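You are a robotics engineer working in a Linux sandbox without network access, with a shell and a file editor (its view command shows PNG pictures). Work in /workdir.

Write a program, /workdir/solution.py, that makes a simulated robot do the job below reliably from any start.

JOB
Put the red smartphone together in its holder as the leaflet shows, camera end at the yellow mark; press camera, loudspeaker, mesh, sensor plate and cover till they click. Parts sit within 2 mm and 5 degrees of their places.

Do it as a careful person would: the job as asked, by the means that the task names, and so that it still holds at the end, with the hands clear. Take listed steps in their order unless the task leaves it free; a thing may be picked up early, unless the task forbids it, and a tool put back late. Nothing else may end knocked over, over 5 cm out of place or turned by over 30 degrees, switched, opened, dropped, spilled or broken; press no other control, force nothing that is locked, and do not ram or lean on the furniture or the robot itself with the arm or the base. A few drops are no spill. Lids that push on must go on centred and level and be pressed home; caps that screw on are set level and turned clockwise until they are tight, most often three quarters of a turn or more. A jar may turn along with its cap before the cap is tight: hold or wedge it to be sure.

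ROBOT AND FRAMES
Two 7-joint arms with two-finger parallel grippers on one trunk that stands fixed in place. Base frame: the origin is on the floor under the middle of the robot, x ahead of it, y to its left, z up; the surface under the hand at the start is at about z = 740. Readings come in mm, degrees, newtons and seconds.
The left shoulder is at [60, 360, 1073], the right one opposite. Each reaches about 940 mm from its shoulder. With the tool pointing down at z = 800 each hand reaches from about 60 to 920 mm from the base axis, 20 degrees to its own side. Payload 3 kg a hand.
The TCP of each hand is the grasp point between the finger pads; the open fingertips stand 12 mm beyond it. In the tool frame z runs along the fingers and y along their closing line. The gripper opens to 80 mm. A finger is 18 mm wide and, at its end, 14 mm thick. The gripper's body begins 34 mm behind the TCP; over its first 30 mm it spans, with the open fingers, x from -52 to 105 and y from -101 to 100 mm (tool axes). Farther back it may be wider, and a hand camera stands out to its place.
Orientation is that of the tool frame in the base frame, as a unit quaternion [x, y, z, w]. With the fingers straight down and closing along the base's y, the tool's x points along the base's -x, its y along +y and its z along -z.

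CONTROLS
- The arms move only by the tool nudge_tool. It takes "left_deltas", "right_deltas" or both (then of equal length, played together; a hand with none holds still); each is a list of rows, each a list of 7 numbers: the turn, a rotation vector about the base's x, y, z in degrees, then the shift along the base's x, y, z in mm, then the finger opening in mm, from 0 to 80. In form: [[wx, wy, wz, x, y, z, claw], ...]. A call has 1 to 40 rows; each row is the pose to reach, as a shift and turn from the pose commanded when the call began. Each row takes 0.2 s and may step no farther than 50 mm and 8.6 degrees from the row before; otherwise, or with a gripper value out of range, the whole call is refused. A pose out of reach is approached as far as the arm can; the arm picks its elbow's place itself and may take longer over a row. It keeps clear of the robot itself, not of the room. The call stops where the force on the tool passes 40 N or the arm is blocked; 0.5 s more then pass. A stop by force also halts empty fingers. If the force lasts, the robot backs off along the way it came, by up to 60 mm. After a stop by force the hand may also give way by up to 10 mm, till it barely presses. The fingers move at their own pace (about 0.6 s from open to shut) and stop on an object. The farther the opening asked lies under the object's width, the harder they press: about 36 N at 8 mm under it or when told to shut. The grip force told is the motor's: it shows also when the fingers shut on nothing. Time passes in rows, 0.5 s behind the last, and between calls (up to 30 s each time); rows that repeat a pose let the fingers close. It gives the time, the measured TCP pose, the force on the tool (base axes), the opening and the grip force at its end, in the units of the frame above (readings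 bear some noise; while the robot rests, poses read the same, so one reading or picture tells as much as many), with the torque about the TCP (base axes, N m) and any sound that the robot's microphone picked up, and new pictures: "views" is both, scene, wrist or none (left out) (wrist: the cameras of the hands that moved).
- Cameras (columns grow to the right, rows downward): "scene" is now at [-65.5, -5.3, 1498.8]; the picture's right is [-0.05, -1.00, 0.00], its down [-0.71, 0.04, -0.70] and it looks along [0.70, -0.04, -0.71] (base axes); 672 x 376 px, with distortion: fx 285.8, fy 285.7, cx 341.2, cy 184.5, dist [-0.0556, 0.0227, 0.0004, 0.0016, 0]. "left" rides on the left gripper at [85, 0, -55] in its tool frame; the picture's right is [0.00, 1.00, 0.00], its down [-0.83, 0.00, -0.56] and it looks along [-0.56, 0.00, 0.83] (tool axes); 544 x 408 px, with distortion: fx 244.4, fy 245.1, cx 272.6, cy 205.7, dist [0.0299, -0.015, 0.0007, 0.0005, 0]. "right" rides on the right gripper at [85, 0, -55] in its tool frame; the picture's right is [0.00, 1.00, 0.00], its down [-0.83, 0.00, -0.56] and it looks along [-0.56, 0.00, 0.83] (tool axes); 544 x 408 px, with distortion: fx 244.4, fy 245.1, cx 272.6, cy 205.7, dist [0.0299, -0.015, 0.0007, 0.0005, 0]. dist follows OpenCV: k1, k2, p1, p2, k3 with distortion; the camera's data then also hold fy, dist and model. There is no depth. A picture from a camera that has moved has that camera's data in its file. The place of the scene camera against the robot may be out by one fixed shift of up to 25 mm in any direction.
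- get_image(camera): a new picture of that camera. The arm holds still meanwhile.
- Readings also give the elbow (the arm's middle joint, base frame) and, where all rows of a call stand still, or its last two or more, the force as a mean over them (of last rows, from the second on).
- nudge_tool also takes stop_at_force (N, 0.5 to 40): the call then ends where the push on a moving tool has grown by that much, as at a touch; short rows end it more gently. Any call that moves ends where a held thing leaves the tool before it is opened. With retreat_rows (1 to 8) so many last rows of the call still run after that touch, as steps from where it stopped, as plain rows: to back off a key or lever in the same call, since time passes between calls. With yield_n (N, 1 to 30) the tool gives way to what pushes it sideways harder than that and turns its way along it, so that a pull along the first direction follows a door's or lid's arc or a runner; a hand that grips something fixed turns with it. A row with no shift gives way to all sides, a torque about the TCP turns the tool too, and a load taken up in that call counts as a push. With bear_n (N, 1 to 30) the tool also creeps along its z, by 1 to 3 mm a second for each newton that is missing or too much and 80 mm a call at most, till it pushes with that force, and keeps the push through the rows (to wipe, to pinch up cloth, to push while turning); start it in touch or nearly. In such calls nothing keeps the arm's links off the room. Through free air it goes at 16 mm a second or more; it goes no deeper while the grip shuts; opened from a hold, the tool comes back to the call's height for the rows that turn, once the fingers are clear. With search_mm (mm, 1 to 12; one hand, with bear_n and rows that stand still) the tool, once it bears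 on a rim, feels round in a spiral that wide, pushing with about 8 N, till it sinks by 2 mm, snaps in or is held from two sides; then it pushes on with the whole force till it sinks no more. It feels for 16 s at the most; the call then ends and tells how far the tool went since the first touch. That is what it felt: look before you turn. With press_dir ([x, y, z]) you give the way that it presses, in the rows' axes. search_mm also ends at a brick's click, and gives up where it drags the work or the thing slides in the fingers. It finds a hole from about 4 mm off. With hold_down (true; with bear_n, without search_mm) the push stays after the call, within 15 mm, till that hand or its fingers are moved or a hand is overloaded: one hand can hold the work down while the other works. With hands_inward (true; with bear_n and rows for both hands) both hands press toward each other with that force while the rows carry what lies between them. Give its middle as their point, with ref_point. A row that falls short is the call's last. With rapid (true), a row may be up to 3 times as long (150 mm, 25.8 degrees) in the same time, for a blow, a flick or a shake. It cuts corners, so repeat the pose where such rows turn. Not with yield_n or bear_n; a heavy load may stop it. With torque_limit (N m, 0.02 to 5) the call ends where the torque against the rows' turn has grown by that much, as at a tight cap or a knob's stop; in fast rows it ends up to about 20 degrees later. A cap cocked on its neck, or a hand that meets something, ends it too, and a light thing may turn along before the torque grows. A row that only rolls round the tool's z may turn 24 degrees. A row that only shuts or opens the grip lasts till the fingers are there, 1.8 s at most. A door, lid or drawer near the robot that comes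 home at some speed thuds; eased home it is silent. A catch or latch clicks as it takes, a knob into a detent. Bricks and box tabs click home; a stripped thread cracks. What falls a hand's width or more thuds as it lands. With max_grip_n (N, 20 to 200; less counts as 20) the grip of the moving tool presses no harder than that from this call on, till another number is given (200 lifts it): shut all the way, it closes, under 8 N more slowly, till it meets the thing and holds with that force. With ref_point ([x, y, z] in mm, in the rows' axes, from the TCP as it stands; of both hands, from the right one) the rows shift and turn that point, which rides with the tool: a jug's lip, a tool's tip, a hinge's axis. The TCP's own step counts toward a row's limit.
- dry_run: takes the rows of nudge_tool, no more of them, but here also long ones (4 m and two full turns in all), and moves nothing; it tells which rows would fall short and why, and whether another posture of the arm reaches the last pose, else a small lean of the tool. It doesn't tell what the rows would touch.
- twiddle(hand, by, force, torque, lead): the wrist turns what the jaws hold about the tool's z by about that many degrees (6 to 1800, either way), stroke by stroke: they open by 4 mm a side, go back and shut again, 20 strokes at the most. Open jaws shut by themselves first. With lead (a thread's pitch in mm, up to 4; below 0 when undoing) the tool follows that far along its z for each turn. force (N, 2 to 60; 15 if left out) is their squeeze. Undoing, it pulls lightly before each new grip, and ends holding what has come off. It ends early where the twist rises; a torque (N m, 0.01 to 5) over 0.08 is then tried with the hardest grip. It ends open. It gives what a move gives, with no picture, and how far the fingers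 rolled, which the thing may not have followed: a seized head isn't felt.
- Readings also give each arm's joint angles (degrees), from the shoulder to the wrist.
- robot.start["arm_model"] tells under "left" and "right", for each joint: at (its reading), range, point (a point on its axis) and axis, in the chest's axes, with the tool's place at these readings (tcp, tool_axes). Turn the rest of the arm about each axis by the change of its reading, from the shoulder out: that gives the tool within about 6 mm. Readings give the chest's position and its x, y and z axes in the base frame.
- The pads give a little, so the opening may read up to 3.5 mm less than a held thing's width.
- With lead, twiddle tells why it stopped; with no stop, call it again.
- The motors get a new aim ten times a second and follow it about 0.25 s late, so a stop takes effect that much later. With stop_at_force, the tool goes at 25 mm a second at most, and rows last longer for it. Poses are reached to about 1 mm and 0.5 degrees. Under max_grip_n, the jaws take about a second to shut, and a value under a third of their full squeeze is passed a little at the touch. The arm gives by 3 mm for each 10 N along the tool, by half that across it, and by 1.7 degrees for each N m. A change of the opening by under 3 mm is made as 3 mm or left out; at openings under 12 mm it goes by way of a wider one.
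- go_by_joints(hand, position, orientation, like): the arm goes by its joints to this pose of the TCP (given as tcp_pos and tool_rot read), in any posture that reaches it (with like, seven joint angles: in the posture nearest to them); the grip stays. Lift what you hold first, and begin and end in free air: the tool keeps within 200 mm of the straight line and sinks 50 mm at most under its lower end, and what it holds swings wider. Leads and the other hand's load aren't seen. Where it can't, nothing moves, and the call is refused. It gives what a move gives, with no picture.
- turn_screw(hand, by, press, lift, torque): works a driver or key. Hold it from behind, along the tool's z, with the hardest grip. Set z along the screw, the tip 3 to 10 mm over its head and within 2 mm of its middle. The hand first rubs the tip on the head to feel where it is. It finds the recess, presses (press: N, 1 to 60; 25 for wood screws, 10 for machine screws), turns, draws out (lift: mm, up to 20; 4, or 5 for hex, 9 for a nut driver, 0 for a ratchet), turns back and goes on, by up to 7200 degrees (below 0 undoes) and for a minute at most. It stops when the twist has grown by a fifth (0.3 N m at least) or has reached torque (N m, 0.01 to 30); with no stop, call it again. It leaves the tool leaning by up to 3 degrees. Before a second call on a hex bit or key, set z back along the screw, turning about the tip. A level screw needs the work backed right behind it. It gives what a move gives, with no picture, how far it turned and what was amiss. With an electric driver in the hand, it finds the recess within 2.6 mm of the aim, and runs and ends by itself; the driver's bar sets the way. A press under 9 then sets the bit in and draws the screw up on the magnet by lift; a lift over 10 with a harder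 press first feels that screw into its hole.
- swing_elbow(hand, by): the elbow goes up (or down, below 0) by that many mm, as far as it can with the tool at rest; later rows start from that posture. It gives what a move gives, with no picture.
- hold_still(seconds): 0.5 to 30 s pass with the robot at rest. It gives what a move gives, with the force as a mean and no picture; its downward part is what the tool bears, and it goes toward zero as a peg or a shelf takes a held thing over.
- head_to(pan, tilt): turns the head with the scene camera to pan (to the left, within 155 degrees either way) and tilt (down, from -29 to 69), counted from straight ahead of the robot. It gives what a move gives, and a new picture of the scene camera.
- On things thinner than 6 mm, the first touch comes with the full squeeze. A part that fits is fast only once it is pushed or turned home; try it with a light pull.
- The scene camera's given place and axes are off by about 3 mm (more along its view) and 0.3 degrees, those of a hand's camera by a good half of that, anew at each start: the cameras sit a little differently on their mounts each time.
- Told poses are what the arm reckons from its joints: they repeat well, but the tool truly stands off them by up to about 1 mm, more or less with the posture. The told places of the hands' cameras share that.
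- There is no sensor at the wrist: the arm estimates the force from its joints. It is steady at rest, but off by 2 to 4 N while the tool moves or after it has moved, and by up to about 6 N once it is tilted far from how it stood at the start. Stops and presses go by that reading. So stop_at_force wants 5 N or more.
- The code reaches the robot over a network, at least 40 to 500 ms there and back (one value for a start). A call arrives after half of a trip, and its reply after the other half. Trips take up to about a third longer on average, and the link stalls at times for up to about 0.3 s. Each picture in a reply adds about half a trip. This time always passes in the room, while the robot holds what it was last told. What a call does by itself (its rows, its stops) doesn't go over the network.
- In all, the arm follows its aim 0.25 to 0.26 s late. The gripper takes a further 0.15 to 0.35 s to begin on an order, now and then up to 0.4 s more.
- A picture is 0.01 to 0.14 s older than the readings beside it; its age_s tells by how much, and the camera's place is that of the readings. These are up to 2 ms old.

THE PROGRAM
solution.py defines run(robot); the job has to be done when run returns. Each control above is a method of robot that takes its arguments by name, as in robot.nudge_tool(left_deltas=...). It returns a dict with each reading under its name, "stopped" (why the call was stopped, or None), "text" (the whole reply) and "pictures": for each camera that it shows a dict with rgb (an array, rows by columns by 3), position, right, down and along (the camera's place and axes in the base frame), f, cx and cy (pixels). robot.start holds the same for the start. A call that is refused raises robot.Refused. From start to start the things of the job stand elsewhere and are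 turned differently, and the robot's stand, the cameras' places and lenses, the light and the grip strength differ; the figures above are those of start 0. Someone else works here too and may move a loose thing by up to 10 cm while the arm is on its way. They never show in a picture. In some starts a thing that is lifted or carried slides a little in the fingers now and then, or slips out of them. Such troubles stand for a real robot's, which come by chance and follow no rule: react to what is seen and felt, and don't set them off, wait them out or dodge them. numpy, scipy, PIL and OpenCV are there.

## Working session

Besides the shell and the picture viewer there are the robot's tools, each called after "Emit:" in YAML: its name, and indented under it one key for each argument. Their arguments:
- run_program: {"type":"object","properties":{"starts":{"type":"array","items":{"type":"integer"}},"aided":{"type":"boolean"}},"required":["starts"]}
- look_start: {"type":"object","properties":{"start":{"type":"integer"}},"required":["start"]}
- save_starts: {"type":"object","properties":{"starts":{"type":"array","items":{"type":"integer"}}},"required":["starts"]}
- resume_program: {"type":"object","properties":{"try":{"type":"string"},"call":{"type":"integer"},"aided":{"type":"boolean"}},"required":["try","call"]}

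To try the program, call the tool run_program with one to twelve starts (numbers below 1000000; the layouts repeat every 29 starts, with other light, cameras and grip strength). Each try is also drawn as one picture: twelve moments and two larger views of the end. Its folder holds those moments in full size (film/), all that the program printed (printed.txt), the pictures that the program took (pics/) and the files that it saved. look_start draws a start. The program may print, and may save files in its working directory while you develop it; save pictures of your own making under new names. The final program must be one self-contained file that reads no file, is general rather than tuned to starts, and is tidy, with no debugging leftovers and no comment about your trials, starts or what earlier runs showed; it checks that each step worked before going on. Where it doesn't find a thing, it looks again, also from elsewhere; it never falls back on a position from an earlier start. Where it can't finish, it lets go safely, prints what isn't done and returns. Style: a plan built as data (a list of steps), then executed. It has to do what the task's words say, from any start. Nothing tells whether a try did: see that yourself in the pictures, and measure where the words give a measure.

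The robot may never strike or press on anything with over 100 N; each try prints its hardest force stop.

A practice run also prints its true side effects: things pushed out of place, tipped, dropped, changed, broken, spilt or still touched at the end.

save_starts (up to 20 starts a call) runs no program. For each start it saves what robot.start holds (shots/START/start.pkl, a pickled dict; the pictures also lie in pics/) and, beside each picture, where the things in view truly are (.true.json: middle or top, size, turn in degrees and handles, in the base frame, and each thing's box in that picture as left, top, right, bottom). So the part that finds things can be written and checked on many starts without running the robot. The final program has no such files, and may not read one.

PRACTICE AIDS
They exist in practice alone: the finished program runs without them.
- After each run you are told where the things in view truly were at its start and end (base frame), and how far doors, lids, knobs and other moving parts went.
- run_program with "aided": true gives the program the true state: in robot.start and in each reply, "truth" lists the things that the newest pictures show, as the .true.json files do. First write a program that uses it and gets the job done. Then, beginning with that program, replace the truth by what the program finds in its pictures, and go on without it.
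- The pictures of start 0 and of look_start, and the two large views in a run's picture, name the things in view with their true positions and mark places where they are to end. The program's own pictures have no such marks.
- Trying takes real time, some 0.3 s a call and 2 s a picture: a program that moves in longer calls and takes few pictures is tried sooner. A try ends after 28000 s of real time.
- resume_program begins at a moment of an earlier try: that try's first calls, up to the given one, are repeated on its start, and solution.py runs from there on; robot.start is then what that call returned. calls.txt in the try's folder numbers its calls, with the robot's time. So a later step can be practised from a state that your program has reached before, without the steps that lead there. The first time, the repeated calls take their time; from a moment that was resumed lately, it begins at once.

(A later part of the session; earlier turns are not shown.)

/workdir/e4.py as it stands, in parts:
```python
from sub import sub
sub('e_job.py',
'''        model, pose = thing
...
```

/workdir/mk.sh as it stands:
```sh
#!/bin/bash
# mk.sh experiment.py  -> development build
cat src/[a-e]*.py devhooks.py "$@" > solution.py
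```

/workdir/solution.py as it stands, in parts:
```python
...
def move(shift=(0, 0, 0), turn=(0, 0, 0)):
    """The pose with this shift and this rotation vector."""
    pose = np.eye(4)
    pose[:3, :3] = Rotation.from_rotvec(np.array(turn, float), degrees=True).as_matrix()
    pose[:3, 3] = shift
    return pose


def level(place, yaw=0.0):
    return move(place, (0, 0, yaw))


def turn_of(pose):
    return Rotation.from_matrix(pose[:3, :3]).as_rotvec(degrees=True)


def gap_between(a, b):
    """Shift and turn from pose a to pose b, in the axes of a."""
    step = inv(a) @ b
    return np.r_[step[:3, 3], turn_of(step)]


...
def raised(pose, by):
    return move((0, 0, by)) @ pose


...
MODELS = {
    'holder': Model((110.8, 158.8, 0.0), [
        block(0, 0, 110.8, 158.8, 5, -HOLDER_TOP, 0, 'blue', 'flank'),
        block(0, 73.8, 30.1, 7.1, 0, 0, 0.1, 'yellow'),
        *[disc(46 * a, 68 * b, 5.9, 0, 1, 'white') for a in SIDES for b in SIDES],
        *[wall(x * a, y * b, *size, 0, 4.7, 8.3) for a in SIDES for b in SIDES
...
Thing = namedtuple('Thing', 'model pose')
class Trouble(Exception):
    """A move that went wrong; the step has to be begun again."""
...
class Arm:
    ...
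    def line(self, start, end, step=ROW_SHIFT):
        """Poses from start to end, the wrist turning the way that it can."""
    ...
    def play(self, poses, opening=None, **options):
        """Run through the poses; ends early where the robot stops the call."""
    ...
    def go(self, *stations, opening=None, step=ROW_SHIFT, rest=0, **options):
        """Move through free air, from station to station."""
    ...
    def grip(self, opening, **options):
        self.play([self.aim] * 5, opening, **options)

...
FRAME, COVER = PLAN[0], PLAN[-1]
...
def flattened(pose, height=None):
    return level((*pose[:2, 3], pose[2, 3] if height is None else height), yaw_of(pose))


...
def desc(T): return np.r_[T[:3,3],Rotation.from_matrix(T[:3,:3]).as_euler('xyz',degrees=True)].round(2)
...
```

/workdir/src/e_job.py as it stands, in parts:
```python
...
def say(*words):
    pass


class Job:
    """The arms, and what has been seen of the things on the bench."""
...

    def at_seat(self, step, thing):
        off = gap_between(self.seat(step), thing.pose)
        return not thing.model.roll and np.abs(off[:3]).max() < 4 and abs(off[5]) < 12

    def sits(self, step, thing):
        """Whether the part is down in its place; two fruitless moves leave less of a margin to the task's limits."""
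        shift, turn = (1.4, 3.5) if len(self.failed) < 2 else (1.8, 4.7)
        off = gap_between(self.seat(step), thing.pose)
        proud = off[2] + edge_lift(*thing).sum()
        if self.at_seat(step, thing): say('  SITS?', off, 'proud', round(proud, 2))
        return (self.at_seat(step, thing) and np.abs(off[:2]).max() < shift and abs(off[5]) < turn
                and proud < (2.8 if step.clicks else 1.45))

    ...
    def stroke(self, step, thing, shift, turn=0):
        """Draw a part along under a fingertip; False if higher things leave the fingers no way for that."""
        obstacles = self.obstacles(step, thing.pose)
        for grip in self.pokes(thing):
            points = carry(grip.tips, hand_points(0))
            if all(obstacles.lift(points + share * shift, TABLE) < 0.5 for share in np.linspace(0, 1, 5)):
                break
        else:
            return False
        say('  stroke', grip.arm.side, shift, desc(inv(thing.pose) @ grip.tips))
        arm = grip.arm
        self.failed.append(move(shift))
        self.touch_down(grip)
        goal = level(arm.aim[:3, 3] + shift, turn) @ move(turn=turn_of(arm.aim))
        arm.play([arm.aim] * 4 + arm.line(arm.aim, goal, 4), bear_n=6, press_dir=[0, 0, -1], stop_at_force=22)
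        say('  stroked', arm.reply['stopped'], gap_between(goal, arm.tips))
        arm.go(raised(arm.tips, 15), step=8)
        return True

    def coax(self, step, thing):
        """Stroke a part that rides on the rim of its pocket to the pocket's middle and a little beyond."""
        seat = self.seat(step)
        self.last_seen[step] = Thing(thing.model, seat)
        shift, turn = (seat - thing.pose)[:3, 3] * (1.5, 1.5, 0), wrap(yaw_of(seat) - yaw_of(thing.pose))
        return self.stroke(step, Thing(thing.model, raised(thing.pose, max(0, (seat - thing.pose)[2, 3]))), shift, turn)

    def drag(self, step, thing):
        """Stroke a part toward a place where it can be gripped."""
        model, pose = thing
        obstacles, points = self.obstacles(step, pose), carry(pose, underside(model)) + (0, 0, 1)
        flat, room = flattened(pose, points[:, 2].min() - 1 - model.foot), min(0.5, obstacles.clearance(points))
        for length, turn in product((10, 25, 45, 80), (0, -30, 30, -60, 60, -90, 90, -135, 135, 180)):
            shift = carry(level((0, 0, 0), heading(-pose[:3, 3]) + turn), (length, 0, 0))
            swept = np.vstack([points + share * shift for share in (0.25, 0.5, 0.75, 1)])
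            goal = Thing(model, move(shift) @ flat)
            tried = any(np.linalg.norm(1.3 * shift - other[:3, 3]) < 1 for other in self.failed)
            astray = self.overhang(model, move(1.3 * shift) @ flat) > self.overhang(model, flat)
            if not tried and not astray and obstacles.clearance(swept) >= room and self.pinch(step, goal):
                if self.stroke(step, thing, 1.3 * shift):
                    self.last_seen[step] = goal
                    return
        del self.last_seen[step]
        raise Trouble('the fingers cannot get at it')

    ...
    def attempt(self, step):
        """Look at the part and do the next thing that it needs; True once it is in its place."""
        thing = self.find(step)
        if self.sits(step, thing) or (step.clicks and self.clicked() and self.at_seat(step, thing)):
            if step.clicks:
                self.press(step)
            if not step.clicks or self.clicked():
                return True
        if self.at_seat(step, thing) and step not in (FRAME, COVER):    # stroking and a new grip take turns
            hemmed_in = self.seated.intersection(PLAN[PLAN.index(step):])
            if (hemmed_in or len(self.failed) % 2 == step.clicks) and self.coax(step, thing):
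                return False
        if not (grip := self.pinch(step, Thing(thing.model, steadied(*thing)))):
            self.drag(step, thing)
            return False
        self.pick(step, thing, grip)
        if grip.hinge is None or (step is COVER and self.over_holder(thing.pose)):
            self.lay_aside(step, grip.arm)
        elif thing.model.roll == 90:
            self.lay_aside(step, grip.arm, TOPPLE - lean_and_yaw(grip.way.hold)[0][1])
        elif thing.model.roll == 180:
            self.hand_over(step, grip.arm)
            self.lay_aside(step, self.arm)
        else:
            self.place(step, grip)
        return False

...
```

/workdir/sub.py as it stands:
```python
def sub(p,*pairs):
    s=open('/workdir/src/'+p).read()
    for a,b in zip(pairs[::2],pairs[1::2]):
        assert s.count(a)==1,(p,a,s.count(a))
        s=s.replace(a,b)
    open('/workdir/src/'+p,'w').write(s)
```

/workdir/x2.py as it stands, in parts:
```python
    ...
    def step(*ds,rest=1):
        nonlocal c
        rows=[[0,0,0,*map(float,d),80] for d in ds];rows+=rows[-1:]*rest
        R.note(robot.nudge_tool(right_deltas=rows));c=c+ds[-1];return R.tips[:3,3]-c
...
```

```bash
cd /workdir && python - <<'E'
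from sub import sub
sub('e_job.py','''        goal = level(arm.aim[:3, 3] + shift, turn) @ move(turn=turn_of(arm.aim))
        arm.play([arm.aim] * 4 + arm.line(arm.aim, goal, 4), bear_n=6, press_dir=[0, 0, -1], stop_at_force=22)
        say('  stroked', arm.reply['stopped'], gap_between(goal, arm.tips))
        arm.go(raised(arm.tips, 15), step=8)
''','''        pieces = int(np.linalg.norm(shift) / 15) + 1
        for _ in range(pieces):
            goal = level(arm.aim[:3, 3] + shift / pieces, turn / pieces) @ move(turn=turn_of(arm.aim))
            arm.play([arm.aim] * 4 + arm.line(arm.aim, goal, 4), bear_n=6, press_dir=[0, 0, -1], stop_at_force=22)
            gone = (arm.tips - grip.tips)[:3, 3]
            say('  stroked', arm.reply['stopped'], gone)
            if arm.reply['stopped'] or gone[2] < -4:    # it is stuck, or the fingertip has slid off it
                break
        self.last_seen[step] = Thing(thing.model, move(gone * (0.7, 0.7, 0)) @ flattened(thing.pose))
        arm.go(raised(arm.tips, 15 - min(0, gone[2])), step=8)
''','''        self.last_seen[step] = Thing(thing.model, seat)
        shift, turn =''','''        shift, turn =''','''                if self.stroke(step, thing, 1.3 * shift):
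                    self.last_seen[step] = goal
                    return
''','''                if self.stroke(step, thing, 1.3 * shift):
                    return
''','''    def at_seat(self, step, thing):
        off = gap_between(self.seat(step), thing.pose)
        return not thing.model.roll and np.abs(off[:3]).max() < 4 and abs(off[5]) < 12
''','''    def at_seat(self, step, thing, turn=12):
        off = gap_between(self.seat(step), thing.pose)
        return not thing.model.roll and np.abs(off[:3]).max() < 4 and abs(off[5]) < turn
''','''        if self.at_seat(step, thing) and step not in (FRAME, COVER):    # stroking and a new grip take turns
''','''        if self.at_seat(step, thing, turn=30) and step not in (FRAME, COVER):   # stroking and a new grip take turns
''')
E
grep -n "def coax" -A8 src/e_job.py
cat > xn.py <<'E'

# ---- fault injection: small parts are let go turned; the port board and the cover are dragged once
FAULT={'done':set(),'rng':None,'shift':None,'drag':set()}
_place=Job.place
_seat=Job.seat
def place(self,step,grip):
    if FAULT['rng'] is None: FAULT['rng']=np.random.default_rng(int(abs(self.robot.start['left_tcp_pos'][0]*1000+self.robot.start['right_tcp_pos'][1]*10)))
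    if step not in FAULT['done'] and step.part in('earpiece','motor','mesh'):
        FAULT['done'].add(step);r=FAULT['rng']
        FAULT['shift']=(step,level((r.normal()*.7,r.normal()*.7,2.0),r.choice([-1,1])*r.uniform(14,26)));say('OFFSET',desc(FAULT['shift'][1]))
    try: _place(self,step,grip)
    finally: FAULT['shift']=None
    self.last_seen[step]=Thing(MODELS[step.part],self.seat(step))
def seat(self,step):
    s=FAULT['shift'];return _seat(self,step)@s[1] if s and s[0] is step else _seat(self,step)
_pick=Job.pick
def pick(self,step,thing,grip):
    if step.part in('port board','cover') and step not in FAULT['drag']:
        FAULT['drag'].add(step);say('FORCED DRAG');self.stroke(step,thing,np.array([-40.,0,0]) if step is COVER else np.array([0,-32.,0]));raise Trouble('forced drag')
    _pick(self,step,thing,grip)
_sd=Job.set_down
Job.place=place;Job.seat=seat;Job.pick=pick
E
./mk.sh xd.py xn.py && python -c "import ast;ast.parse(open('solution.py').read())"
```

```text
582:    def coax(self, step, thing):
583-        """Stroke a part that rides on the rim of its pocket to the pocket's middle and a little beyond."""
584-        seat = self.seat(step)
585-        shift, turn = (seat - thing.pose)[:3, 3] * (1.5, 1.5, 0), wrap(yaw_of(seat) - yaw_of(thing.pose))
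586-        return self.stroke(step, Thing(thing.model, raised(thing.pose, max(0, (seat - thing.pose)[2, 3]))), shift, turn)
587-
588-    def drag(self, step, thing):
589-        """Stroke a part toward a place where it can be gripped."""
590-        model, pose = thing
```

Emit:
run_program:
  starts: [174,177,182]
  aided: true

```text
start 174: the program ran to its end; ended at 762 s after 301 calls; force stops 0; side effects: none; picture: runs/048_start174/film.png
truly, at the start (base frame, mm): compact phone frame middle [814.0, 185.0, 752.0], turned -95.0 degrees; earpiece middle [643.0, -254.0, 752.0], turned -87.0 degrees; vibration motor middle [593.0, -254.0, 752.0], turned -93.0 degrees; charging port board middle [695.0, -254.0, 752.0], turned -93.0 degrees; small main board middle [801.0, -255.0, 752.0], turned -88.0 degrees; compact battery middle [785.0, -173.0, 753.0], turned -92.0 degrees; twin camera middle [711.0, -172.0, 753.0], turned -94.0 degrees; loudspeaker middle [655.0, -172.0, 752.0], turned -87.0 degrees; slotted speaker mesh middle [599.0, -172.0, 751.0], turned -90.0 degrees; fingerprint sensor plate middle [747.0, -255.0, 750.0], turned -92.0 degrees; compact back cover middle [630.0, 78.0, 745.0], turned 35.0 degrees; new small screen middle [640.0, -370.0, 752.0], turned -90.0 degrees; parts mat middle [728.0, -370.0, 745.0], turned -90.0 degrees; parts mat middle [695.0, -214.0, 745.0], turned -90.0 degrees; keypad middle [712.0, -505.0, 762.0], turned -90.0 degrees; front cover middle [738.0, -505.0, 760.0], turned -90.0 degrees
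truly, at the end (base frame, mm): compact phone frame middle [748.0, -30.0, 754.0], turned -90.0 degrees; earpiece middle [800.0, -37.0, 758.0], turned -89.0 degrees; vibration motor middle [800.0, -50.0, 758.0], turned -87.0 degrees; compact battery middle [738.0, -30.0, 758.0], turned -90.0 degrees; twin camera middle [800.0, -16.0, 759.0], turned -91.0 degrees; loudspeaker middle [698.0, -44.0, 758.0], turned -90.0 degrees; slotted speaker mesh middle [694.0, -44.0, 761.0], turned -89.0 degrees; compact back cover middle [748.0, -30.0, 759.0], turned -90.0 degrees; new small screen middle [640.0, -370.0, 752.0], turned -90.0 degrees; keypad middle [712.0, -505.0, 762.0], turned -90.0 degrees; front cover middle [738.0, -505.0, 760.0], turned -90.0 degrees; parts mat middle [728.0, -370.0, 745.0], turned -90.0 degrees; cracked small screen middle [764.0, -505.0, 760.0], turned -90.0 degrees; parts mat middle [695.0, -215.0, 745.0], turned -90.0 degrees; red scrap tray middle [738.0, -635.0, 751.0], turned -90.0 degrees
mesh: the right arm stopped in row 4 (right hand): the held thing left the tool; trying again
port board: forced drag; trying again
cover: forced drag; trying again
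calls 301 real 553

start 177: the program ran to its end; ended at 677 s after 269 calls; force stops 0; side effects: none; picture: runs/048_start177/film.png
truly, at the start (base frame, mm): compact phone frame middle [664.0, 277.0, 752.0], turned -89.0 degrees; earpiece middle [612.0, -148.0, 752.0], turned -87.0 degrees; vibration motor middle [562.0, -147.0, 752.0], turned -93.0 degrees; charging port board middle [664.0, -148.0, 752.0], turned -93.0 degrees; small main board middle [770.0, -149.0, 752.0], turned -88.0 degrees; compact battery middle [755.0, -67.0, 753.0], turned -92.0 degrees; twin camera middle [681.0, -66.0, 753.0], turned -94.0 degrees; loudspeaker middle [625.0, -66.0, 752.0], turned -87.0 degrees; slotted speaker mesh middle [569.0, -65.0, 751.0], turned -90.0 degrees; fingerprint sensor plate middle [716.0, -149.0, 750.0], turned -92.0 degrees; compact back cover middle [598.0, 49.0, 745.0], turned 88.0 degrees; new small screen middle [640.0, -270.0, 752.0], turned -90.0 degrees; parts mat middle [664.0, -108.0, 745.0], turned -90.0 degrees; parts mat middle [728.0, -270.0, 745.0], turned -90.0 degrees; parts mat middle [663.0, 233.0, 745.0], turned -91.0 degrees; keypad middle [712.0, -405.0, 762.0], turned -90.0 degrees
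truly, at the end (base frame, mm): compact phone frame middle [748.0, 70.0, 754.0], turned -90.0 degrees; compact back cover middle [748.0, 70.0, 759.0], turned -90.0 degrees; keypad middle [712.0, -405.0, 762.0], turned -90.0 degrees; new small screen middle [640.0, -270.0, 752.0], turned -90.0 degrees; front cover middle [738.0, -405.0, 760.0], turned -90.0 degrees; cracked small screen middle [764.0, -405.0, 760.0], turned -90.0 degrees; red scrap tray middle [738.0, -535.0, 751.0], turned -90.0 degrees; parts mat middle [663.0, 233.0, 745.0], turned -91.0 degrees; parts mat middle [728.0, -270.0, 745.0], turned -90.0 degrees; parts mat middle [665.0, -108.0, 745.0], turned -90.0 degrees
port board: forced drag; trying again
cover: forced drag; trying again
calls 269 real 462

start 182: the program ran to its end; ended at 744 s after 280 calls; force stops 0; side effects: none; picture: runs/048_start182/film.png
truly, at the start (base frame, mm): compact phone frame middle [733.0, 240.0, 752.0], turned -88.0 degrees; earpiece middle [668.0, -203.0, 752.0], turned -85.0 degrees; vibration motor middle [618.0, -204.0, 752.0], turned -91.0 degrees; charging port board middle [720.0, -201.0, 752.0], turned -91.0 degrees; small main board middle [825.0, -198.0, 752.0], turned -86.0 degrees; compact battery middle [807.0, -117.0, 753.0], turned -90.0 degrees; twin camera middle [733.0, -119.0, 753.0], turned -92.0 degrees; loudspeaker middle [677.0, -120.0, 752.0], turned -85.0 degrees; slotted speaker mesh middle [621.0, -122.0, 751.0], turned -88.0 degrees; fingerprint sensor plate middle [771.0, -200.0, 750.0], turned -90.0 degrees; compact back cover middle [590.0, 79.0, 745.0], turned 15.0 degrees; new small screen middle [640.0, -320.0, 752.0], turned -90.0 degrees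; parts mat middle [718.0, -161.0, 745.0], turned -88.0 degrees; parts mat middle [728.0, -320.0, 745.0], turned -90.0 degrees; parts mat middle [733.0, 196.0, 745.0], turned -90.0 degrees; keypad middle [712.0, -455.0, 762.0], turned -90.0 degrees
truly, at the end (base frame, mm): compact phone frame middle [748.0, 20.0, 754.0], turned -90.0 degrees; compact back cover middle [748.0, 20.0, 759.0], turned -90.0 degrees; new small screen middle [640.0, -320.0, 752.0], turned -90.0 degrees; keypad middle [712.0, -455.0, 762.0], turned -90.0 degrees; front cover middle [738.0, -455.0, 760.0], turned -90.0 degrees; cracked small screen middle [764.0, -455.0, 760.0], turned -90.0 degrees; parts mat middle [728.0, -320.0, 745.0], turned -90.0 degrees; red scrap tray middle [738.0, -585.0, 751.0], turned -90.0 degrees; parts mat middle [733.0, 196.0, 745.0], turned -90.0 degrees; parts mat middle [719.0, -162.0, 745.0], turned -88.0 degrees
motor: the fingers closed to 0.0 mm on it; trying again
port board: forced drag; trying again
cover: forced drag; trying again
calls 280 real 483
```

```bash
cd /workdir && for s in 174 177 182; do echo "## $s"; grep "=====\|OFFSET\|FORCED\|stroke\|at grip\|aside\|SITS\|sighted frame" runs/048_start$s/trace.txt | awk '/=====/{p=($3=="earpiece"||$3=="motor"||$3=="mesh"||$3=="port"||$3=="cover"); if($3=="cover")c=1; if(seen[$3]++)p=0} p' | sed 's/  */ /g; s/\. / /g; s/^#[0-9]* //' | awk '/at grip/{printf "grip; ";next} /aside/{printf "aside; ";next} /SITS/{gsub(/[][]/,"");printf "sits(%s,%s,yaw %s,proud %s); ",$2,$3,$7,$9;next} /=====/{printf "\n%s: ",$2;next} /stroke (l|r)/{printf "stroke; ";next} {printf "%s; ",$0}' | cut -c1-420; echo; done
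```

```text
## 174

earpiece: grip; OFFSET [-0.1 -0.62 2 0 0 23.75]; stroke; stroked None [-0.58 2.37 -0.46]; sits(-0.46,0.08,yaw -0.42,proud 0.27); 
motor: grip; OFFSET [ 0.94 -0.22 2 0 0 20.67]; stroke; stroked None [ 1.69 3.56 -2.02]; sits(-0.33,-0.18,yaw 2.88,proud 0.08); 
mesh: grip; OFFSET [-0.65 0.08 2 0 0 15.35]; grip; sits(0.39,0.52,yaw 0.77,proud 1.82); 
port: FORCED DRAG; stroke; stroked None [ 0.47 -9.07 0.19]; stroked None [ 0.57 -20.32 0.59]; stroked None [ -0.58 -32.2 -2.61]; grip; sits(0.3,-0.02,yaw 0.65,proud 0.56); 
cover: FORCED DRAG; stroke; stroked None [-11.78 0.22 0.64]; stroked None [-26.31 0.7 0.54]; stroked None [-39.31 0.3 0.54]; grip; sits(0.05,-0.74,yaw 0.27,proud 1.26); 

## 177

earpiece: grip; OFFSET [-0.81 0.12 2 0 0 20.12]; sits(-1.92,-0.29,yaw 11.22,proud 1.95); stroke; stroked None [ 0.33 -2.85 -1.03]; sits(-0.1,0.24,yaw 0.66,proud 0.32); 
motor: grip; OFFSET [ -0.56 0.09 2 0 0 -20.77]; stroke; stroked None [ 1.76 1.14 -0.87]; sits(0.31,-0.38,yaw -1.34,proud 0.17); 
mesh: grip; OFFSET [-1.46 0.93 2 0 0 21.85]; grip; sits(-0.2,0.21,yaw -0.51,proud 1.49); 
port: FORCED DRAG; stroke; stroked None [ 1.16 -6.71 0.13]; stroked None [ 1.58 -18.89 -0.17]; stroked None [ 0.31 -31.98 -6.37]; grip; sits(0.33,0.12,yaw 0.4,proud 0.31); 
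cover: FORCED DRAG; stroke; stroked None [-11.5 -0.21 0.36]; stroked None [-26.13 -0.28 0.46]; stroked None [-39.43 -0.31 0.06]; grip; sits(0.31,-0.27,yaw -0.15,proud 1.28); 

## 182

earpiece: grip; OFFSET [-0.65 0.76 2 0 0 19.51]; sits(0.06,-0.14,yaw 1.63,proud -0.03); 
motor: grip; OFFSET [-0.89 0 2 0 0 15.63]; sits(-0.05,-0.07,yaw 6.23,proud 0.08); stroke; stroked None [ 0.98 -1.31 -0.02]; sits(0.21,-0.29,yaw 3.74,proud -0.12); grip; sits(0.2,-0.12,yaw -0.83,proud 0.06); 
mesh: grip; OFFSET [ 0.44 -0.28 2 0 0 -24.37]; grip; sits(0.29,0,yaw -0.08,proud 1.43); 
port: FORCED DRAG; stroke; stroked None [ 0.2 -7.98 0.8 ]; stroked None [ 0.8 -18.88 0.5 ]; stroked None [ 0.17 -31.8 -2.4 ]; grip; sits(0.28,-0.11,yaw 0.6,proud 0.25); 
cover: FORCED DRAG; stroke; stroked None [-11.33 0.25 0.72]; stroked None [-25.65 0.07 0.32]; stroked None [-39.15 -0.33 0.32]; grip; sits(0.08,-0.44,yaw -0.01,proud 1.15); 
```

```bash
cd /workdir && python fin.py && cp solution.py old/final_v5.py && cp -r src old/src11 && python -c "import ast;ast.parse(open('solution.py').read())" && grep -n "say(\|truth\|open(\|pickle" solution.py; rm -f runs/03[0-2]_*/s0*.pkl; df -h /workdir | tail -1
```

```text
1581 lines
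/dev/vda        252G   14G   68G  17% /
```

Emit:
run_program:
  starts: [184,185,186,187,188,189,190,191,192,193,194,195]

```text
start 184: the program ran to its end; ended at 529 s after 238 calls; force stops 0; side effects: none; picture: runs/049_start184/film.png
truly, at the start (base frame, mm): compact phone frame middle [722.0, 174.0, 752.0], turned -84.0 degrees; earpiece middle [641.0, -240.0, 752.0], turned -77.0 degrees; vibration motor middle [592.0, -249.0, 752.0], turned -83.0 degrees; charging port board middle [692.0, -231.0, 752.0], turned -83.0 degrees; small main board middle [796.0, -212.0, 752.0], turned -78.0 degrees; compact battery middle [766.0, -134.0, 753.0], turned -82.0 degrees; twin camera middle [693.0, -147.0, 753.0], turned -84.0 degrees; loudspeaker middle [638.0, -157.0, 752.0], turned -77.0 degrees; slotted speaker mesh middle [583.0, -168.0, 751.0], turned -80.0 degrees; fingerprint sensor plate middle [743.0, -221.0, 750.0], turned -82.0 degrees; compact back cover middle [829.0, 75.0, 747.0], turned -85.0 degrees; new small screen middle [640.0, -370.0, 752.0], turned -90.0 degrees; parts mat middle [725.0, 130.0, 745.0], turned -86.0 degrees; parts mat middle [685.0, -192.0, 745.0], turned -80.0 degrees; parts mat middle [728.0, -370.0, 745.0], turned -90.0 degrees; keypad middle [712.0, -505.0, 762.0], turned -90.0 degrees
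truly, at the end (base frame, mm): compact phone frame middle [748.0, -30.0, 754.0], turned -90.0 degrees; compact back cover middle [748.0, -30.0, 759.0], turned -90.0 degrees; new small screen middle [640.0, -370.0, 752.0], turned -90.0 degrees; keypad middle [712.0, -505.0, 762.0], turned -90.0 degrees; front cover middle [738.0, -505.0, 760.0], turned -90.0 degrees; parts mat middle [728.0, -370.0, 745.0], turned -90.0 degrees; cracked small screen middle [764.0, -505.0, 760.0], turned -90.0 degrees; red scrap tray middle [738.0, -635.0, 751.0], turned -90.0 degrees; parts mat middle [685.0, -192.0, 745.0], turned -80.0 degrees
frame: in its place
camera: in its place
earpiece: in its place
motor: in its place
loudspeaker: in its place
mesh: in its place
port board: in its place
main board: in its place
sensor plate: in its place
battery: in its place
cover: in its place

start 185: the program ran to its end; ended at 540 s after 234 calls; force stops 0; side effects: none; picture: runs/049_start185/film.png
truly, at the start (base frame, mm): compact phone frame middle [753.0, 190.0, 752.0], turned -87.0 degrees; earpiece middle [671.0, -213.0, 752.0], turned -92.0 degrees; vibration motor middle [621.0, -208.0, 752.0], turned -98.0 degrees; charging port board middle [723.0, -218.0, 752.0], turned -98.0 degrees; small main board middle [828.0, -228.0, 752.0], turned -93.0 degrees; compact battery middle [820.0, -145.0, 753.0], turned -97.0 degrees; twin camera middle [746.0, -138.0, 753.0], turned -99.0 degrees; loudspeaker middle [690.0, -133.0, 752.0], turned -92.0 degrees; slotted speaker mesh middle [635.0, -127.0, 751.0], turned -95.0 degrees; fingerprint sensor plate middle [774.0, -223.0, 750.0], turned -97.0 degrees; compact back cover middle [884.0,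 60.0, 746.0], turned 81.0 degrees; parts mat middle [753.0, 146.0, 745.0], turned -89.0 degrees; new small screen middle [640.0, -370.0, 752.0], turned -90.0 degrees; parts mat middle [726.0, -178.0, 745.0], turned -95.0 degrees; parts mat middle [728.0, -370.0, 745.0], turned -90.0 degrees; keypad middle [712.0, -505.0, 762.0], turned -90.0 degrees
truly, at the end (base frame, mm): compact phone frame middle [748.0, -30.0, 754.0], turned -90.0 degrees; compact back cover middle [748.0, -30.0, 759.0], turned -90.0 degrees; new small screen middle [640.0, -370.0, 752.0], turned -90.0 degrees; keypad middle [712.0, -505.0, 762.0], turned -90.0 degrees; parts mat middle [728.0, -370.0, 745.0], turned -90.0 degrees; front cover middle [738.0, -505.0, 760.0], turned -90.0 degrees; cracked small screen middle [764.0, -505.0, 760.0], turned -90.0 degrees; red scrap tray middle [738.0, -635.0, 751.0], turned -90.0 degrees; parts mat middle [726.0, -178.0, 745.0], turned -95.0 degrees
frame: in its place
camera: in its place
earpiece: in its place
motor: in its place
loudspeaker: in its place
mesh: in its place
port board: in its place
main board: in its place
sensor plate: in its place
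battery: in its place
cover: in its place

start 186: the program ran to its end; ended at 603 s after 235 calls; force stops 0; side effects: none; picture: runs/049_start186/film.png
truly, at the start (base frame, mm): compact phone frame middle [697.0, 183.0, 752.0], turned -94.0 degrees; earpiece middle [660.0, -238.0, 752.0], turned -80.0 degrees; vibration motor middle [611.0, -244.0, 752.0], turned -86.0 degrees; charging port board middle [712.0, -231.0, 752.0], turned -86.0 degrees; small main board middle [817.0, -218.0, 752.0], turned -81.0 degrees; compact battery middle [791.0, -139.0, 753.0], turned -85.0 degrees; twin camera middle [717.0, -148.0, 753.0], turned -87.0 degrees; loudspeaker middle [662.0, -155.0, 752.0], turned -80.0 degrees; slotted speaker mesh middle [606.0, -162.0, 751.0], turned -83.0 degrees; fingerprint sensor plate middle [763.0, -225.0, 750.0], turned -85.0 degrees; compact back cover middle [864.0, 83.0, 745.0], turned -37.0 degrees; new small screen middle [640.0, -370.0, 752.0], turned -90.0 degrees; parts mat middle [728.0, -370.0, 745.0], turned -90.0 degrees; parts mat middle [693.0, 139.0, 745.0], turned -96.0 degrees; keypad middle [712.0, -505.0, 762.0], turned -90.0 degrees; front cover middle [738.0, -505.0, 760.0], turned -90.0 degrees
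truly, at the end (base frame, mm): compact phone frame middle [748.0, -30.0, 754.0], turned -90.0 degrees; compact back cover middle [748.0, -30.0, 759.0], turned -90.0 degrees; new small screen middle [640.0, -370.0, 752.0], turned -90.0 degrees; keypad middle [712.0, -505.0, 762.0], turned -90.0 degrees; front cover middle [738.0, -505.0, 760.0], turned -90.0 degrees; parts mat middle [728.0, -370.0, 745.0], turned -90.0 degrees; cracked small screen middle [764.0, -505.0, 760.0], turned -90.0 degrees; red scrap tray middle [738.0, -635.0, 751.0], turned -90.0 degrees; parts mat middle [707.0, -192.0, 745.0], turned -83.0 degrees; parts mat middle [693.0, 139.0, 745.0], turned -96.0 degrees
frame: in its place
camera: in its place
earpiece: in its place
motor: in its place
loudspeaker: in its place
mesh: in its place
port board: in its place
main board: in its place
sensor plate: in its place
battery: in its place
cover: in its place

start 187: the program ran to its end; ended at 529 s after 230 calls; force stops 0; side effects: none; picture: runs/049_start187/film.png
truly, at the start (base frame, mm): compact phone frame middle [716.0, 292.0, 752.0], turned -89.0 degrees; earpiece middle [651.0, -158.0, 752.0], turned -85.0 degrees; vibration motor middle [601.0, -160.0, 752.0], turned -91.0 degrees; charging port board middle [703.0, -157.0, 752.0], turned -91.0 degrees; small main board middle [809.0, -154.0, 752.0], turned -86.0 degrees; compact battery middle [790.0, -72.0, 753.0], turned -90.0 degrees; twin camera middle [716.0, -75.0, 753.0], turned -92.0 degrees; loudspeaker middle [660.0, -76.0, 752.0], turned -85.0 degrees; slotted speaker mesh middle [604.0, -78.0, 751.0], turned -88.0 degrees; fingerprint sensor plate middle [755.0, -155.0, 750.0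], turned -90.0 degrees; compact back cover middle [783.0, 171.0, 747.0], turned -80.0 degrees; new small screen middle [640.0, -270.0, 752.0], turned -90.0 degrees; parts mat middle [702.0, -117.0, 745.0], turned -88.0 degrees; parts mat middle [728.0, -270.0, 745.0], turned -90.0 degrees; parts mat middle [715.0, 248.0, 745.0], turned -91.0 degrees; keypad middle [712.0, -405.0, 762.0], turned -90.0 degrees
truly, at the end (base frame, mm): compact phone frame middle [748.0, 70.0, 754.0], turned -90.0 degrees; compact back cover middle [748.0, 70.0, 759.0], turned -90.0 degrees; keypad middle [712.0, -405.0, 762.0], turned -90.0 degrees; new small screen middle [640.0, -270.0, 752.0], turned -90.0 degrees; front cover middle [738.0, -405.0, 760.0], turned -90.0 degrees; cracked small screen middle [764.0, -405.0, 760.0], turned -90.0 degrees; red scrap tray middle [738.0, -535.0, 751.0], turned -90.0 degrees; parts mat middle [728.0, -270.0, 745.0], turned -90.0 degrees; parts mat middle [715.0, 248.0, 745.0], turned -91.0 degrees
frame: in its place
camera: in its place
earpiece: in its place
motor: in its place
loudspeaker: in its place
mesh: in its place
port board: in its place
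main board: in its place
sensor plate: in its place
battery: in its place
cover: in its place

start 188: the program ran to its end; ended at 587 s after 222 calls; force stops 0; side effects: none; picture: runs/049_start188/film.png
truly, at the start (base frame, mm): compact phone frame middle [704.0, 170.0, 752.0], turned -75.0 degrees; earpiece middle [694.0, -233.0, 752.0], turned -83.0 degrees; vibration motor middle [644.0, -237.0, 752.0], turned -89.0 degrees; charging port board middle [745.0, -230.0, 752.0], turned -89.0 degrees; small main board middle [851.0, -222.0, 752.0], turned -84.0 degrees; compact battery middle [829.0, -142.0, 753.0], turned -88.0 degrees; twin camera middle [756.0, -147.0, 753.0], turned -90.0 degrees; loudspeaker middle [700.0, -151.0, 752.0], turned -83.0 degrees; slotted speaker mesh middle [644.0, -154.0, 751.0], turned -86.0 degrees; fingerprint sensor plate middle [797.0, -226.0, 750.0], turned -88.0 degrees; compact back cover middle [781.0, 89.0, 748.0], turned -66.0 degrees; parts mat middle [714.0, 127.0, 745.0], turned -77.0 degrees; new small screen middle [640.0, -370.0, 752.0], turned -90.0 degrees; parts mat middle [728.0, -370.0, 745.0], turned -90.0 degrees; keypad middle [712.0, -505.0, 762.0], turned -90.0 degrees; parts mat middle [743.0, -190.0, 745.0], turned -86.0 degrees
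truly, at the end (base frame, mm): compact phone frame middle [748.0, -30.0, 754.0], turned -90.0 degrees; compact back cover middle [748.0, -30.0, 759.0], turned -90.0 degrees; new small screen middle [640.0, -370.0, 752.0], turned -90.0 degrees; keypad middle [712.0, -505.0, 762.0], turned -90.0 degrees; parts mat middle [728.0, -370.0, 745.0], turned -90.0 degrees; front cover middle [738.0, -505.0, 760.0], turned -90.0 degrees; cracked small screen middle [764.0, -505.0, 760.0], turned -90.0 degrees; red scrap tray middle [738.0, -635.0, 751.0], turned -90.0 degrees; parts mat middle [743.0, -190.0, 745.0], turned -86.0 degrees; parts mat middle [714.0, 127.0, 745.0], turned -77.0 degrees
frame: in its place
camera: in its place
earpiece: in its place
motor: in its place
loudspeaker: in its place
mesh: in its place
port board: in its place
main board: in its place
sensor plate: in its place
battery: in its place
cover: in its place

start 189: the program ran to its end; ended at 563 s after 236 calls; force stops 0; side effects: none; picture: runs/049_start189/film.png
truly, at the start (base frame, mm): compact phone frame middle [728.0, 289.0, 752.0], turned -88.0 degrees; earpiece middle [686.0, -123.0, 752.0], turned -90.0 degrees; vibration motor middle [636.0, -120.0, 752.0], turned -96.0 degrees; charging port board middle [738.0, -126.0, 752.0], turned -96.0 degrees; small main board middle [844.0, -131.0, 752.0], turned -91.0 degrees; compact battery middle [833.0, -49.0, 753.0], turned -95.0 degrees; twin camera middle [759.0, -45.0, 753.0], turned -97.0 degrees; loudspeaker middle [703.0, -41.0, 752.0], turned -90.0 degrees; slotted speaker mesh middle [647.0, -38.0, 751.0], turned -93.0 degrees; fingerprint sensor plate middle [790.0, -128.0, 750.0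], turned -95.0 degrees; compact back cover middle [602.0, 128.0, 745.0], turned -13.0 degrees; new small screen middle [640.0, -270.0, 752.0], turned -90.0 degrees; parts mat middle [728.0, -270.0, 745.0], turned -90.0 degrees; parts mat middle [740.0, -86.0, 745.0], turned -93.0 degrees; parts mat middle [728.0, 245.0, 745.0], turned -90.0 degrees; keypad middle [712.0, -405.0, 762.0], turned -90.0 degrees
truly, at the end (base frame, mm): compact phone frame middle [748.0, 70.0, 754.0], turned -90.0 degrees; compact back cover middle [748.0, 70.0, 759.0], turned -90.0 degrees; keypad middle [712.0, -405.0, 762.0], turned -90.0 degrees; new small screen middle [640.0, -270.0, 752.0], turned -90.0 degrees; front cover middle [738.0, -405.0, 760.0], turned -90.0 degrees; cracked small screen middle [764.0, -405.0, 760.0], turned -90.0 degrees; red scrap tray middle [738.0, -535.0, 751.0], turned -90.0 degrees; parts mat middle [728.0, -270.0, 745.0], turned -90.0 degrees; parts mat middle [728.0, 245.0, 745.0], turned -90.0 degrees
frame: in its place
camera: in its place
earpiece: in its place
motor: in its place
loudspeaker: in its place
mesh: in its place
port board: in its place
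main board: in its place
sensor plate: in its place
battery: in its place
cover: in its place

start 190: the program ran to its end; ended at 571 s after 223 calls; force stops 0; side effects: none; picture: runs/049_start190/film.png
truly, at the start (base frame, mm): compact phone frame middle [777.0, 164.0, 752.0], turned -88.0 degrees; earpiece middle [655.0, -248.0, 752.0], turned -82.0 degrees; vibration motor middle [605.0, -253.0, 752.0], turned -88.0 degrees; charging port board middle [707.0, -243.0, 752.0], turned -88.0 degrees; small main board middle [812.0, -233.0, 752.0], turned -83.0 degrees; compact battery middle [789.0, -153.0, 753.0], turned -87.0 degrees; twin camera middle [715.0, -160.0, 753.0], turned -89.0 degrees; loudspeaker middle [659.0, -165.0, 752.0], turned -82.0 degrees; slotted speaker mesh middle [604.0, -170.0, 751.0], turned -85.0 degrees; fingerprint sensor plate middle [759.0, -238.0, 750.0], turned -87.0 degrees; compact back cover middle [595.0, 62.0, 745.0], turned 157.0 degrees; new small screen middle [640.0, -370.0, 752.0], turned -90.0 degrees; parts mat middle [703.0, -203.0, 745.0], turned -85.0 degrees; parts mat middle [728.0, -370.0, 745.0], turned -90.0 degrees; keypad middle [712.0, -505.0, 762.0], turned -90.0 degrees; front cover middle [738.0, -505.0, 760.0], turned -90.0 degrees
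truly, at the end (base frame, mm): compact phone frame middle [748.0, -30.0, 754.0], turned -90.0 degrees; compact battery middle [738.0, -30.0, 758.0], turned -90.0 degrees; compact back cover middle [748.0, -30.0, 759.0], turned -90.0 degrees; new small screen middle [640.0, -370.0, 752.0], turned -90.0 degrees; keypad middle [712.0, -505.0, 762.0], turned -90.0 degrees; parts mat middle [728.0, -370.0, 745.0], turned -90.0 degrees; front cover middle [738.0, -505.0, 760.0], turned -90.0 degrees; cracked small screen middle [764.0, -505.0, 760.0], turned -90.0 degrees; red scrap tray middle [738.0, -635.0, 751.0], turned -90.0 degrees; parts mat middle [703.0, -203.0, 745.0], turned -85.0 degrees
frame: in its place
camera: in its place
earpiece: in its place
motor: in its place
loudspeaker: in its place
mesh: in its place
port board: in its place
main board: in its place
sensor plate: the right arm stopped in row 14 (right hand): the held thing left the tool; trying again
sensor plate: in its place
battery: in its place
cover: in its place

start 191: the program ran to its end; ended at 822 s after 313 calls; force stops 0; side effects: none; picture: runs/049_start191/film.png
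truly, at the start (base frame, mm): compact phone frame middle [750.0, 188.0, 752.0], turned -91.0 degrees; earpiece middle [642.0, -252.0, 752.0], turned -88.0 degrees; vibration motor middle [592.0, -251.0, 752.0], turned -94.0 degrees; charging port board middle [694.0, -254.0, 752.0], turned -94.0 degrees; small main board middle [800.0, -256.0, 752.0], turned -89.0 degrees; compact battery middle [786.0, -174.0, 753.0], turned -93.0 degrees; twin camera middle [712.0, -172.0, 753.0], turned -95.0 degrees; loudspeaker middle [656.0, -171.0, 752.0], turned -88.0 degrees; slotted speaker mesh middle [600.0, -169.0, 751.0], turned -91.0 degrees; fingerprint sensor plate middle [746.0, -255.0, 750.0], turned -93.0 degrees; compact back cover middle [670.0, 80.0, 747.0], turned -114.0 degrees; parts mat middle [748.0, 144.0, 745.0], turned -93.0 degrees; new small screen middle [640.0, -370.0, 752.0], turned -90.0 degrees; leaflet middle [1015.0, -5.0, 873.0], turned -88.0 degrees; parts mat middle [695.0, -214.0, 745.0], turned -91.0 degrees; parts mat middle [728.0, -370.0, 745.0], turned -90.0 degrees
truly, at the end (base frame, mm): compact phone frame middle [748.0, -30.0, 754.0], turned -90.0 degrees; earpiece middle [800.0, -37.0, 758.0], turned -90.0 degrees; vibration motor middle [801.0, -50.0, 758.0], turned -88.0 degrees; charging port board middle [698.0, -16.0, 757.0], turned -90.0 degrees; compact battery middle [739.0, -29.0, 758.0], turned -90.0 degrees; twin camera middle [800.0, -16.0, 759.0], turned -90.0 degrees; loudspeaker middle [699.0, -43.0, 758.0], turned -91.0 degrees; slotted speaker mesh middle [694.0, -43.0, 761.0], turned -90.0 degrees; fingerprint sensor plate middle [780.0, -30.0, 760.0], turned -90.0 degrees; compact back cover middle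 [748.0, -30.0, 759.0], turned -90.0 degrees; new small screen middle [640.0, -370.0, 752.0], turned -90.0 degrees; keypad middle [712.0, -505.0, 762.0], turned -90.0 degrees; front cover middle [738.0, -505.0, 760.0], turned -90.0 degrees; parts mat middle [728.0, -370.0, 745.0], turned -90.0 degrees; cracked small screen middle [764.0, -505.0, 760.0], turned -90.0 degrees; parts mat middle [695.0, -214.0, 745.0], turned -91.0 degrees
frame: in its place
camera: in its place
earpiece: in its place
motor: in its place
loudspeaker: in its place
mesh: the right arm stopped in row 9 (right hand): the held thing left the tool; trying again
mesh: in its place
port board: the right arm stopped in row 5 (right hand): the held thing left the tool; trying again
port board: in its place
main board: the right arm stopped in row 5 (right hand): the held thing left the tool; trying again
main board: in its place
sensor plate: in its place
battery: the right arm stopped in row 6 (right hand): the held thing left the tool; trying again
battery: in its place
cover: in its place

start 192: the program ran to its end; ended at 517 s after 233 calls; force stops 0; side effects: none; picture: runs/049_start192/film.png
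truly, at the start (base frame, mm): compact phone frame middle [736.0, 266.0, 752.0], turned -91.0 degrees; earpiece middle [639.0, -134.0, 752.0], turned -83.0 degrees; vibration motor middle [589.0, -138.0, 752.0], turned -89.0 degrees; charging port board middle [691.0, -130.0, 752.0], turned -89.0 degrees; small main board middle [796.0, -122.0, 752.0], turned -84.0 degrees; compact battery middle [774.0, -42.0, 753.0], turned -88.0 degrees; twin camera middle [700.0, -47.0, 753.0], turned -90.0 degrees; loudspeaker middle [644.0, -51.0, 752.0], turned -83.0 degrees; slotted speaker mesh middle [589.0, -56.0, 751.0], turned -86.0 degrees; fingerprint sensor plate middle [742.0, -126.0, 750.0], turned -88.0 degrees; compact back cover middle [582.0, 108.0, 745.0], turned 33.0 degrees; new small screen middle [640.0, -270.0, 752.0], turned -90.0 degrees; keypad middle [712.0, -405.0, 762.0], turned -90.0 degrees; parts mat middle [733.0, 222.0, 745.0], turned -93.0 degrees; front cover middle [738.0, -405.0, 760.0], turned -90.0 degrees; parts mat middle [728.0, -270.0, 745.0], turned -90.0 degrees
truly, at the end (base frame, mm): compact phone frame middle [748.0, 70.0, 754.0], turned -90.0 degrees; compact back cover middle [748.0, 70.0, 759.0], turned -90.0 degrees; keypad middle [712.0, -405.0, 762.0], turned -90.0 degrees; new small screen middle [640.0, -270.0, 752.0], turned -90.0 degrees; front cover middle [738.0, -405.0, 760.0], turned -90.0 degrees; cracked small screen middle [764.0, -405.0, 760.0], turned -90.0 degrees; red scrap tray middle [738.0, -535.0, 751.0], turned -90.0 degrees; parts mat middle [728.0, -270.0, 745.0], turned -90.0 degrees; parts mat middle [733.0, 222.0, 745.0], turned -93.0 degrees
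frame: in its place
camera: in its place
earpiece: in its place
motor: in its place
loudspeaker: in its place
mesh: in its place
port board: in its place
main board: in its place
sensor plate: in its place
battery: in its place
cover: in its place

start 193: the program ran to its end; ended at 495 s after 209 calls; force stops 0; side effects: none; picture: runs/049_start193/film.png
truly, at the start (base frame, mm): compact phone frame middle [719.0, 191.0, 752.0], turned -89.0 degrees; earpiece middle [687.0, -248.0, 752.0], turned -78.0 degrees; vibration motor middle [638.0, -256.0, 752.0], turned -84.0 degrees; charging port board middle [739.0, -240.0, 752.0], turned -84.0 degrees; small main board middle [844.0, -224.0, 752.0], turned -79.0 degrees; compact battery middle [815.0, -146.0, 753.0], turned -83.0 degrees; twin camera middle [742.0, -157.0, 753.0], turned -85.0 degrees; loudspeaker middle [687.0, -165.0, 752.0], turned -78.0 degrees; slotted speaker mesh middle [632.0, -174.0, 751.0], turned -81.0 degrees; fingerprint sensor plate middle [790.0, -232.0, 750.0], turned -83.0 degrees; compact back cover middle [614.0, -13.0, 745.0], turned 17.0 degrees; new small screen middle [640.0, -370.0, 752.0], turned -90.0 degrees; parts mat middle [718.0, 147.0, 745.0], turned -91.0 degrees; parts mat middle [733.0, -201.0, 745.0], turned -81.0 degrees; parts mat middle [728.0, -370.0, 745.0], turned -90.0 degrees; keypad middle [712.0, -505.0, 762.0], turned -90.0 degrees
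truly, at the end (base frame, mm): compact phone frame middle [748.0, -30.0, 754.0], turned -90.0 degrees; small main board middle [780.0, -30.0, 757.0], turned -90.0 degrees; compact battery middle [738.0, -30.0, 758.0], turned -90.0 degrees; twin camera middle [800.0, -16.0, 759.0], turned -91.0 degrees; compact back cover middle [748.0, -30.0, 759.0], turned -90.0 degrees; new small screen middle [640.0, -370.0, 752.0], turned -90.0 degrees; keypad middle [712.0, -505.0, 762.0], turned -90.0 degrees; front cover middle [738.0, -505.0, 760.0], turned -90.0 degrees; parts mat middle [728.0, -370.0, 745.0], turned -90.0 degrees; cracked small screen middle [764.0, -505.0, 760.0], turned -90.0 degrees; red scrap tray middle [738.0, -635.0, 751.0], turned -90.0 degrees; parts mat middle [733.0, -201.0, 745.0], turned -81.0 degrees; parts mat middle [718.0, 147.0, 745.0], turned -91.0 degrees
frame: in its place
camera: in its place
earpiece: in its place
motor: in its place
loudspeaker: in its place
mesh: in its place
port board: in its place
main board: in its place
sensor plate: in its place
battery: in its place
cover: in its place

start 194: the program ran to its end; ended at 550 s after 238 calls; force stops 0; side effects: none; picture: runs/049_start194/film.png
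truly, at the start (base frame, mm): compact phone frame middle [794.0, 274.0, 752.0], turned -104.0 degrees; earpiece middle [703.0, -141.0, 752.0], turned -85.0 degrees; vibration motor middle [653.0, -143.0, 752.0], turned -91.0 degrees; charging port board middle [755.0, -140.0, 752.0], turned -91.0 degrees; small main board middle [860.0, -136.0, 752.0], turned -86.0 degrees; compact battery middle [842.0, -55.0, 753.0], turned -90.0 degrees; twin camera middle [768.0, -57.0, 753.0], turned -92.0 degrees; loudspeaker middle [712.0, -59.0, 752.0], turned -85.0 degrees; slotted speaker mesh middle [656.0, -61.0, 751.0], turned -88.0 degrees; fingerprint sensor plate middle [807.0, -138.0, 750.0], turned -90.0 degrees; compact back cover middle [830.0, 161.0, 748.0], turned 92.0 degrees; new small screen middle [640.0, -270.0, 752.0], turned -90.0 degrees; parts mat middle [781.0, 231.0, 745.0], turned -106.0 degrees; parts mat middle [728.0, -270.0, 745.0], turned -90.0 degrees; keypad middle [712.0, -405.0, 762.0], turned -90.0 degrees; front cover middle [738.0, -405.0, 760.0], turned -90.0 degrees
truly, at the end (base frame, mm): compact phone frame middle [748.0, 70.0, 754.0], turned -90.0 degrees; compact back cover middle [748.0, 70.0, 759.0], turned -90.0 degrees; keypad middle [712.0, -405.0, 762.0], turned -90.0 degrees; new small screen middle [640.0, -270.0, 752.0], turned -90.0 degrees; front cover middle [738.0, -405.0, 760.0], turned -90.0 degrees; cracked small screen middle [764.0, -405.0, 760.0], turned -90.0 degrees; red scrap tray middle [738.0, -535.0, 751.0], turned -90.0 degrees; parts mat middle [728.0, -270.0, 745.0], turned -90.0 degrees; parts mat middle [781.0, 231.0, 745.0], turned -106.0 degrees
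frame: in its place
camera: in its place
earpiece: in its place
motor: in its place
loudspeaker: in its place
mesh: in its place
port board: in its place
main board: in its place
sensor plate: in its place
battery: in its place
cover: in its place

start 195: the program ran to its end; ended at 547 s after 236 calls; force stops 0; side effects: none; picture: runs/049_start195/film.png
truly, at the start (base frame, mm): compact phone frame middle [723.0, 234.0, 752.0], turned -87.0 degrees; earpiece middle [644.0, -190.0, 752.0], turned -87.0 degrees; vibration motor middle [594.0, -190.0, 752.0], turned -93.0 degrees; charging port board middle [696.0, -190.0, 752.0], turned -93.0 degrees; small main board middle [802.0, -189.0, 752.0], turned -88.0 degrees; compact battery middle [786.0, -107.0, 753.0], turned -92.0 degrees; twin camera middle [712.0, -108.0, 753.0], turned -94.0 degrees; loudspeaker middle [656.0, -108.0, 752.0], turned -87.0 degrees; slotted speaker mesh middle [600.0, -108.0, 751.0], turned -90.0 degrees; fingerprint sensor plate middle [748.0, -190.0, 750.0], turned -92.0 degrees; compact back cover middle [604.0, 109.0, 747.0], turned -85.0 degrees; new small screen middle [640.0, -320.0, 752.0], turned -90.0 degrees; parts mat middle [728.0, -320.0, 745.0], turned -90.0 degrees; keypad middle [712.0, -455.0, 762.0], turned -90.0 degrees; front cover middle [738.0, -455.0, 760.0], turned -90.0 degrees; cracked small screen middle [764.0, -455.0, 760.0], turned -90.0 degrees
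truly, at the end (base frame, mm): compact phone frame middle [748.0, 20.0, 754.0], turned -90.0 degrees; compact back cover middle [748.0, 20.0, 759.0], turned -90.0 degrees; new small screen middle [640.0, -320.0, 752.0], turned -90.0 degrees; keypad middle [712.0, -455.0, 762.0], turned -90.0 degrees; front cover middle [738.0, -455.0, 760.0], turned -90.0 degrees; cracked small screen middle [764.0, -455.0, 760.0], turned -90.0 degrees; parts mat middle [728.0, -320.0, 745.0], turned -90.0 degrees; red scrap tray middle [738.0, -585.0, 751.0], turned -90.0 degrees; parts mat middle [723.0, 190.0, 745.0], turned -89.0 degrees; parts mat middle [696.0, -150.0, 745.0], turned -90.0 degrees
frame: in its place
camera: in its place
earpiece: in its place
motor: in its place
loudspeaker: in its place
mesh: in its place
port board: in its place
main board: in its place
sensor plate: in its place
battery: in its place
cover: in its place
```

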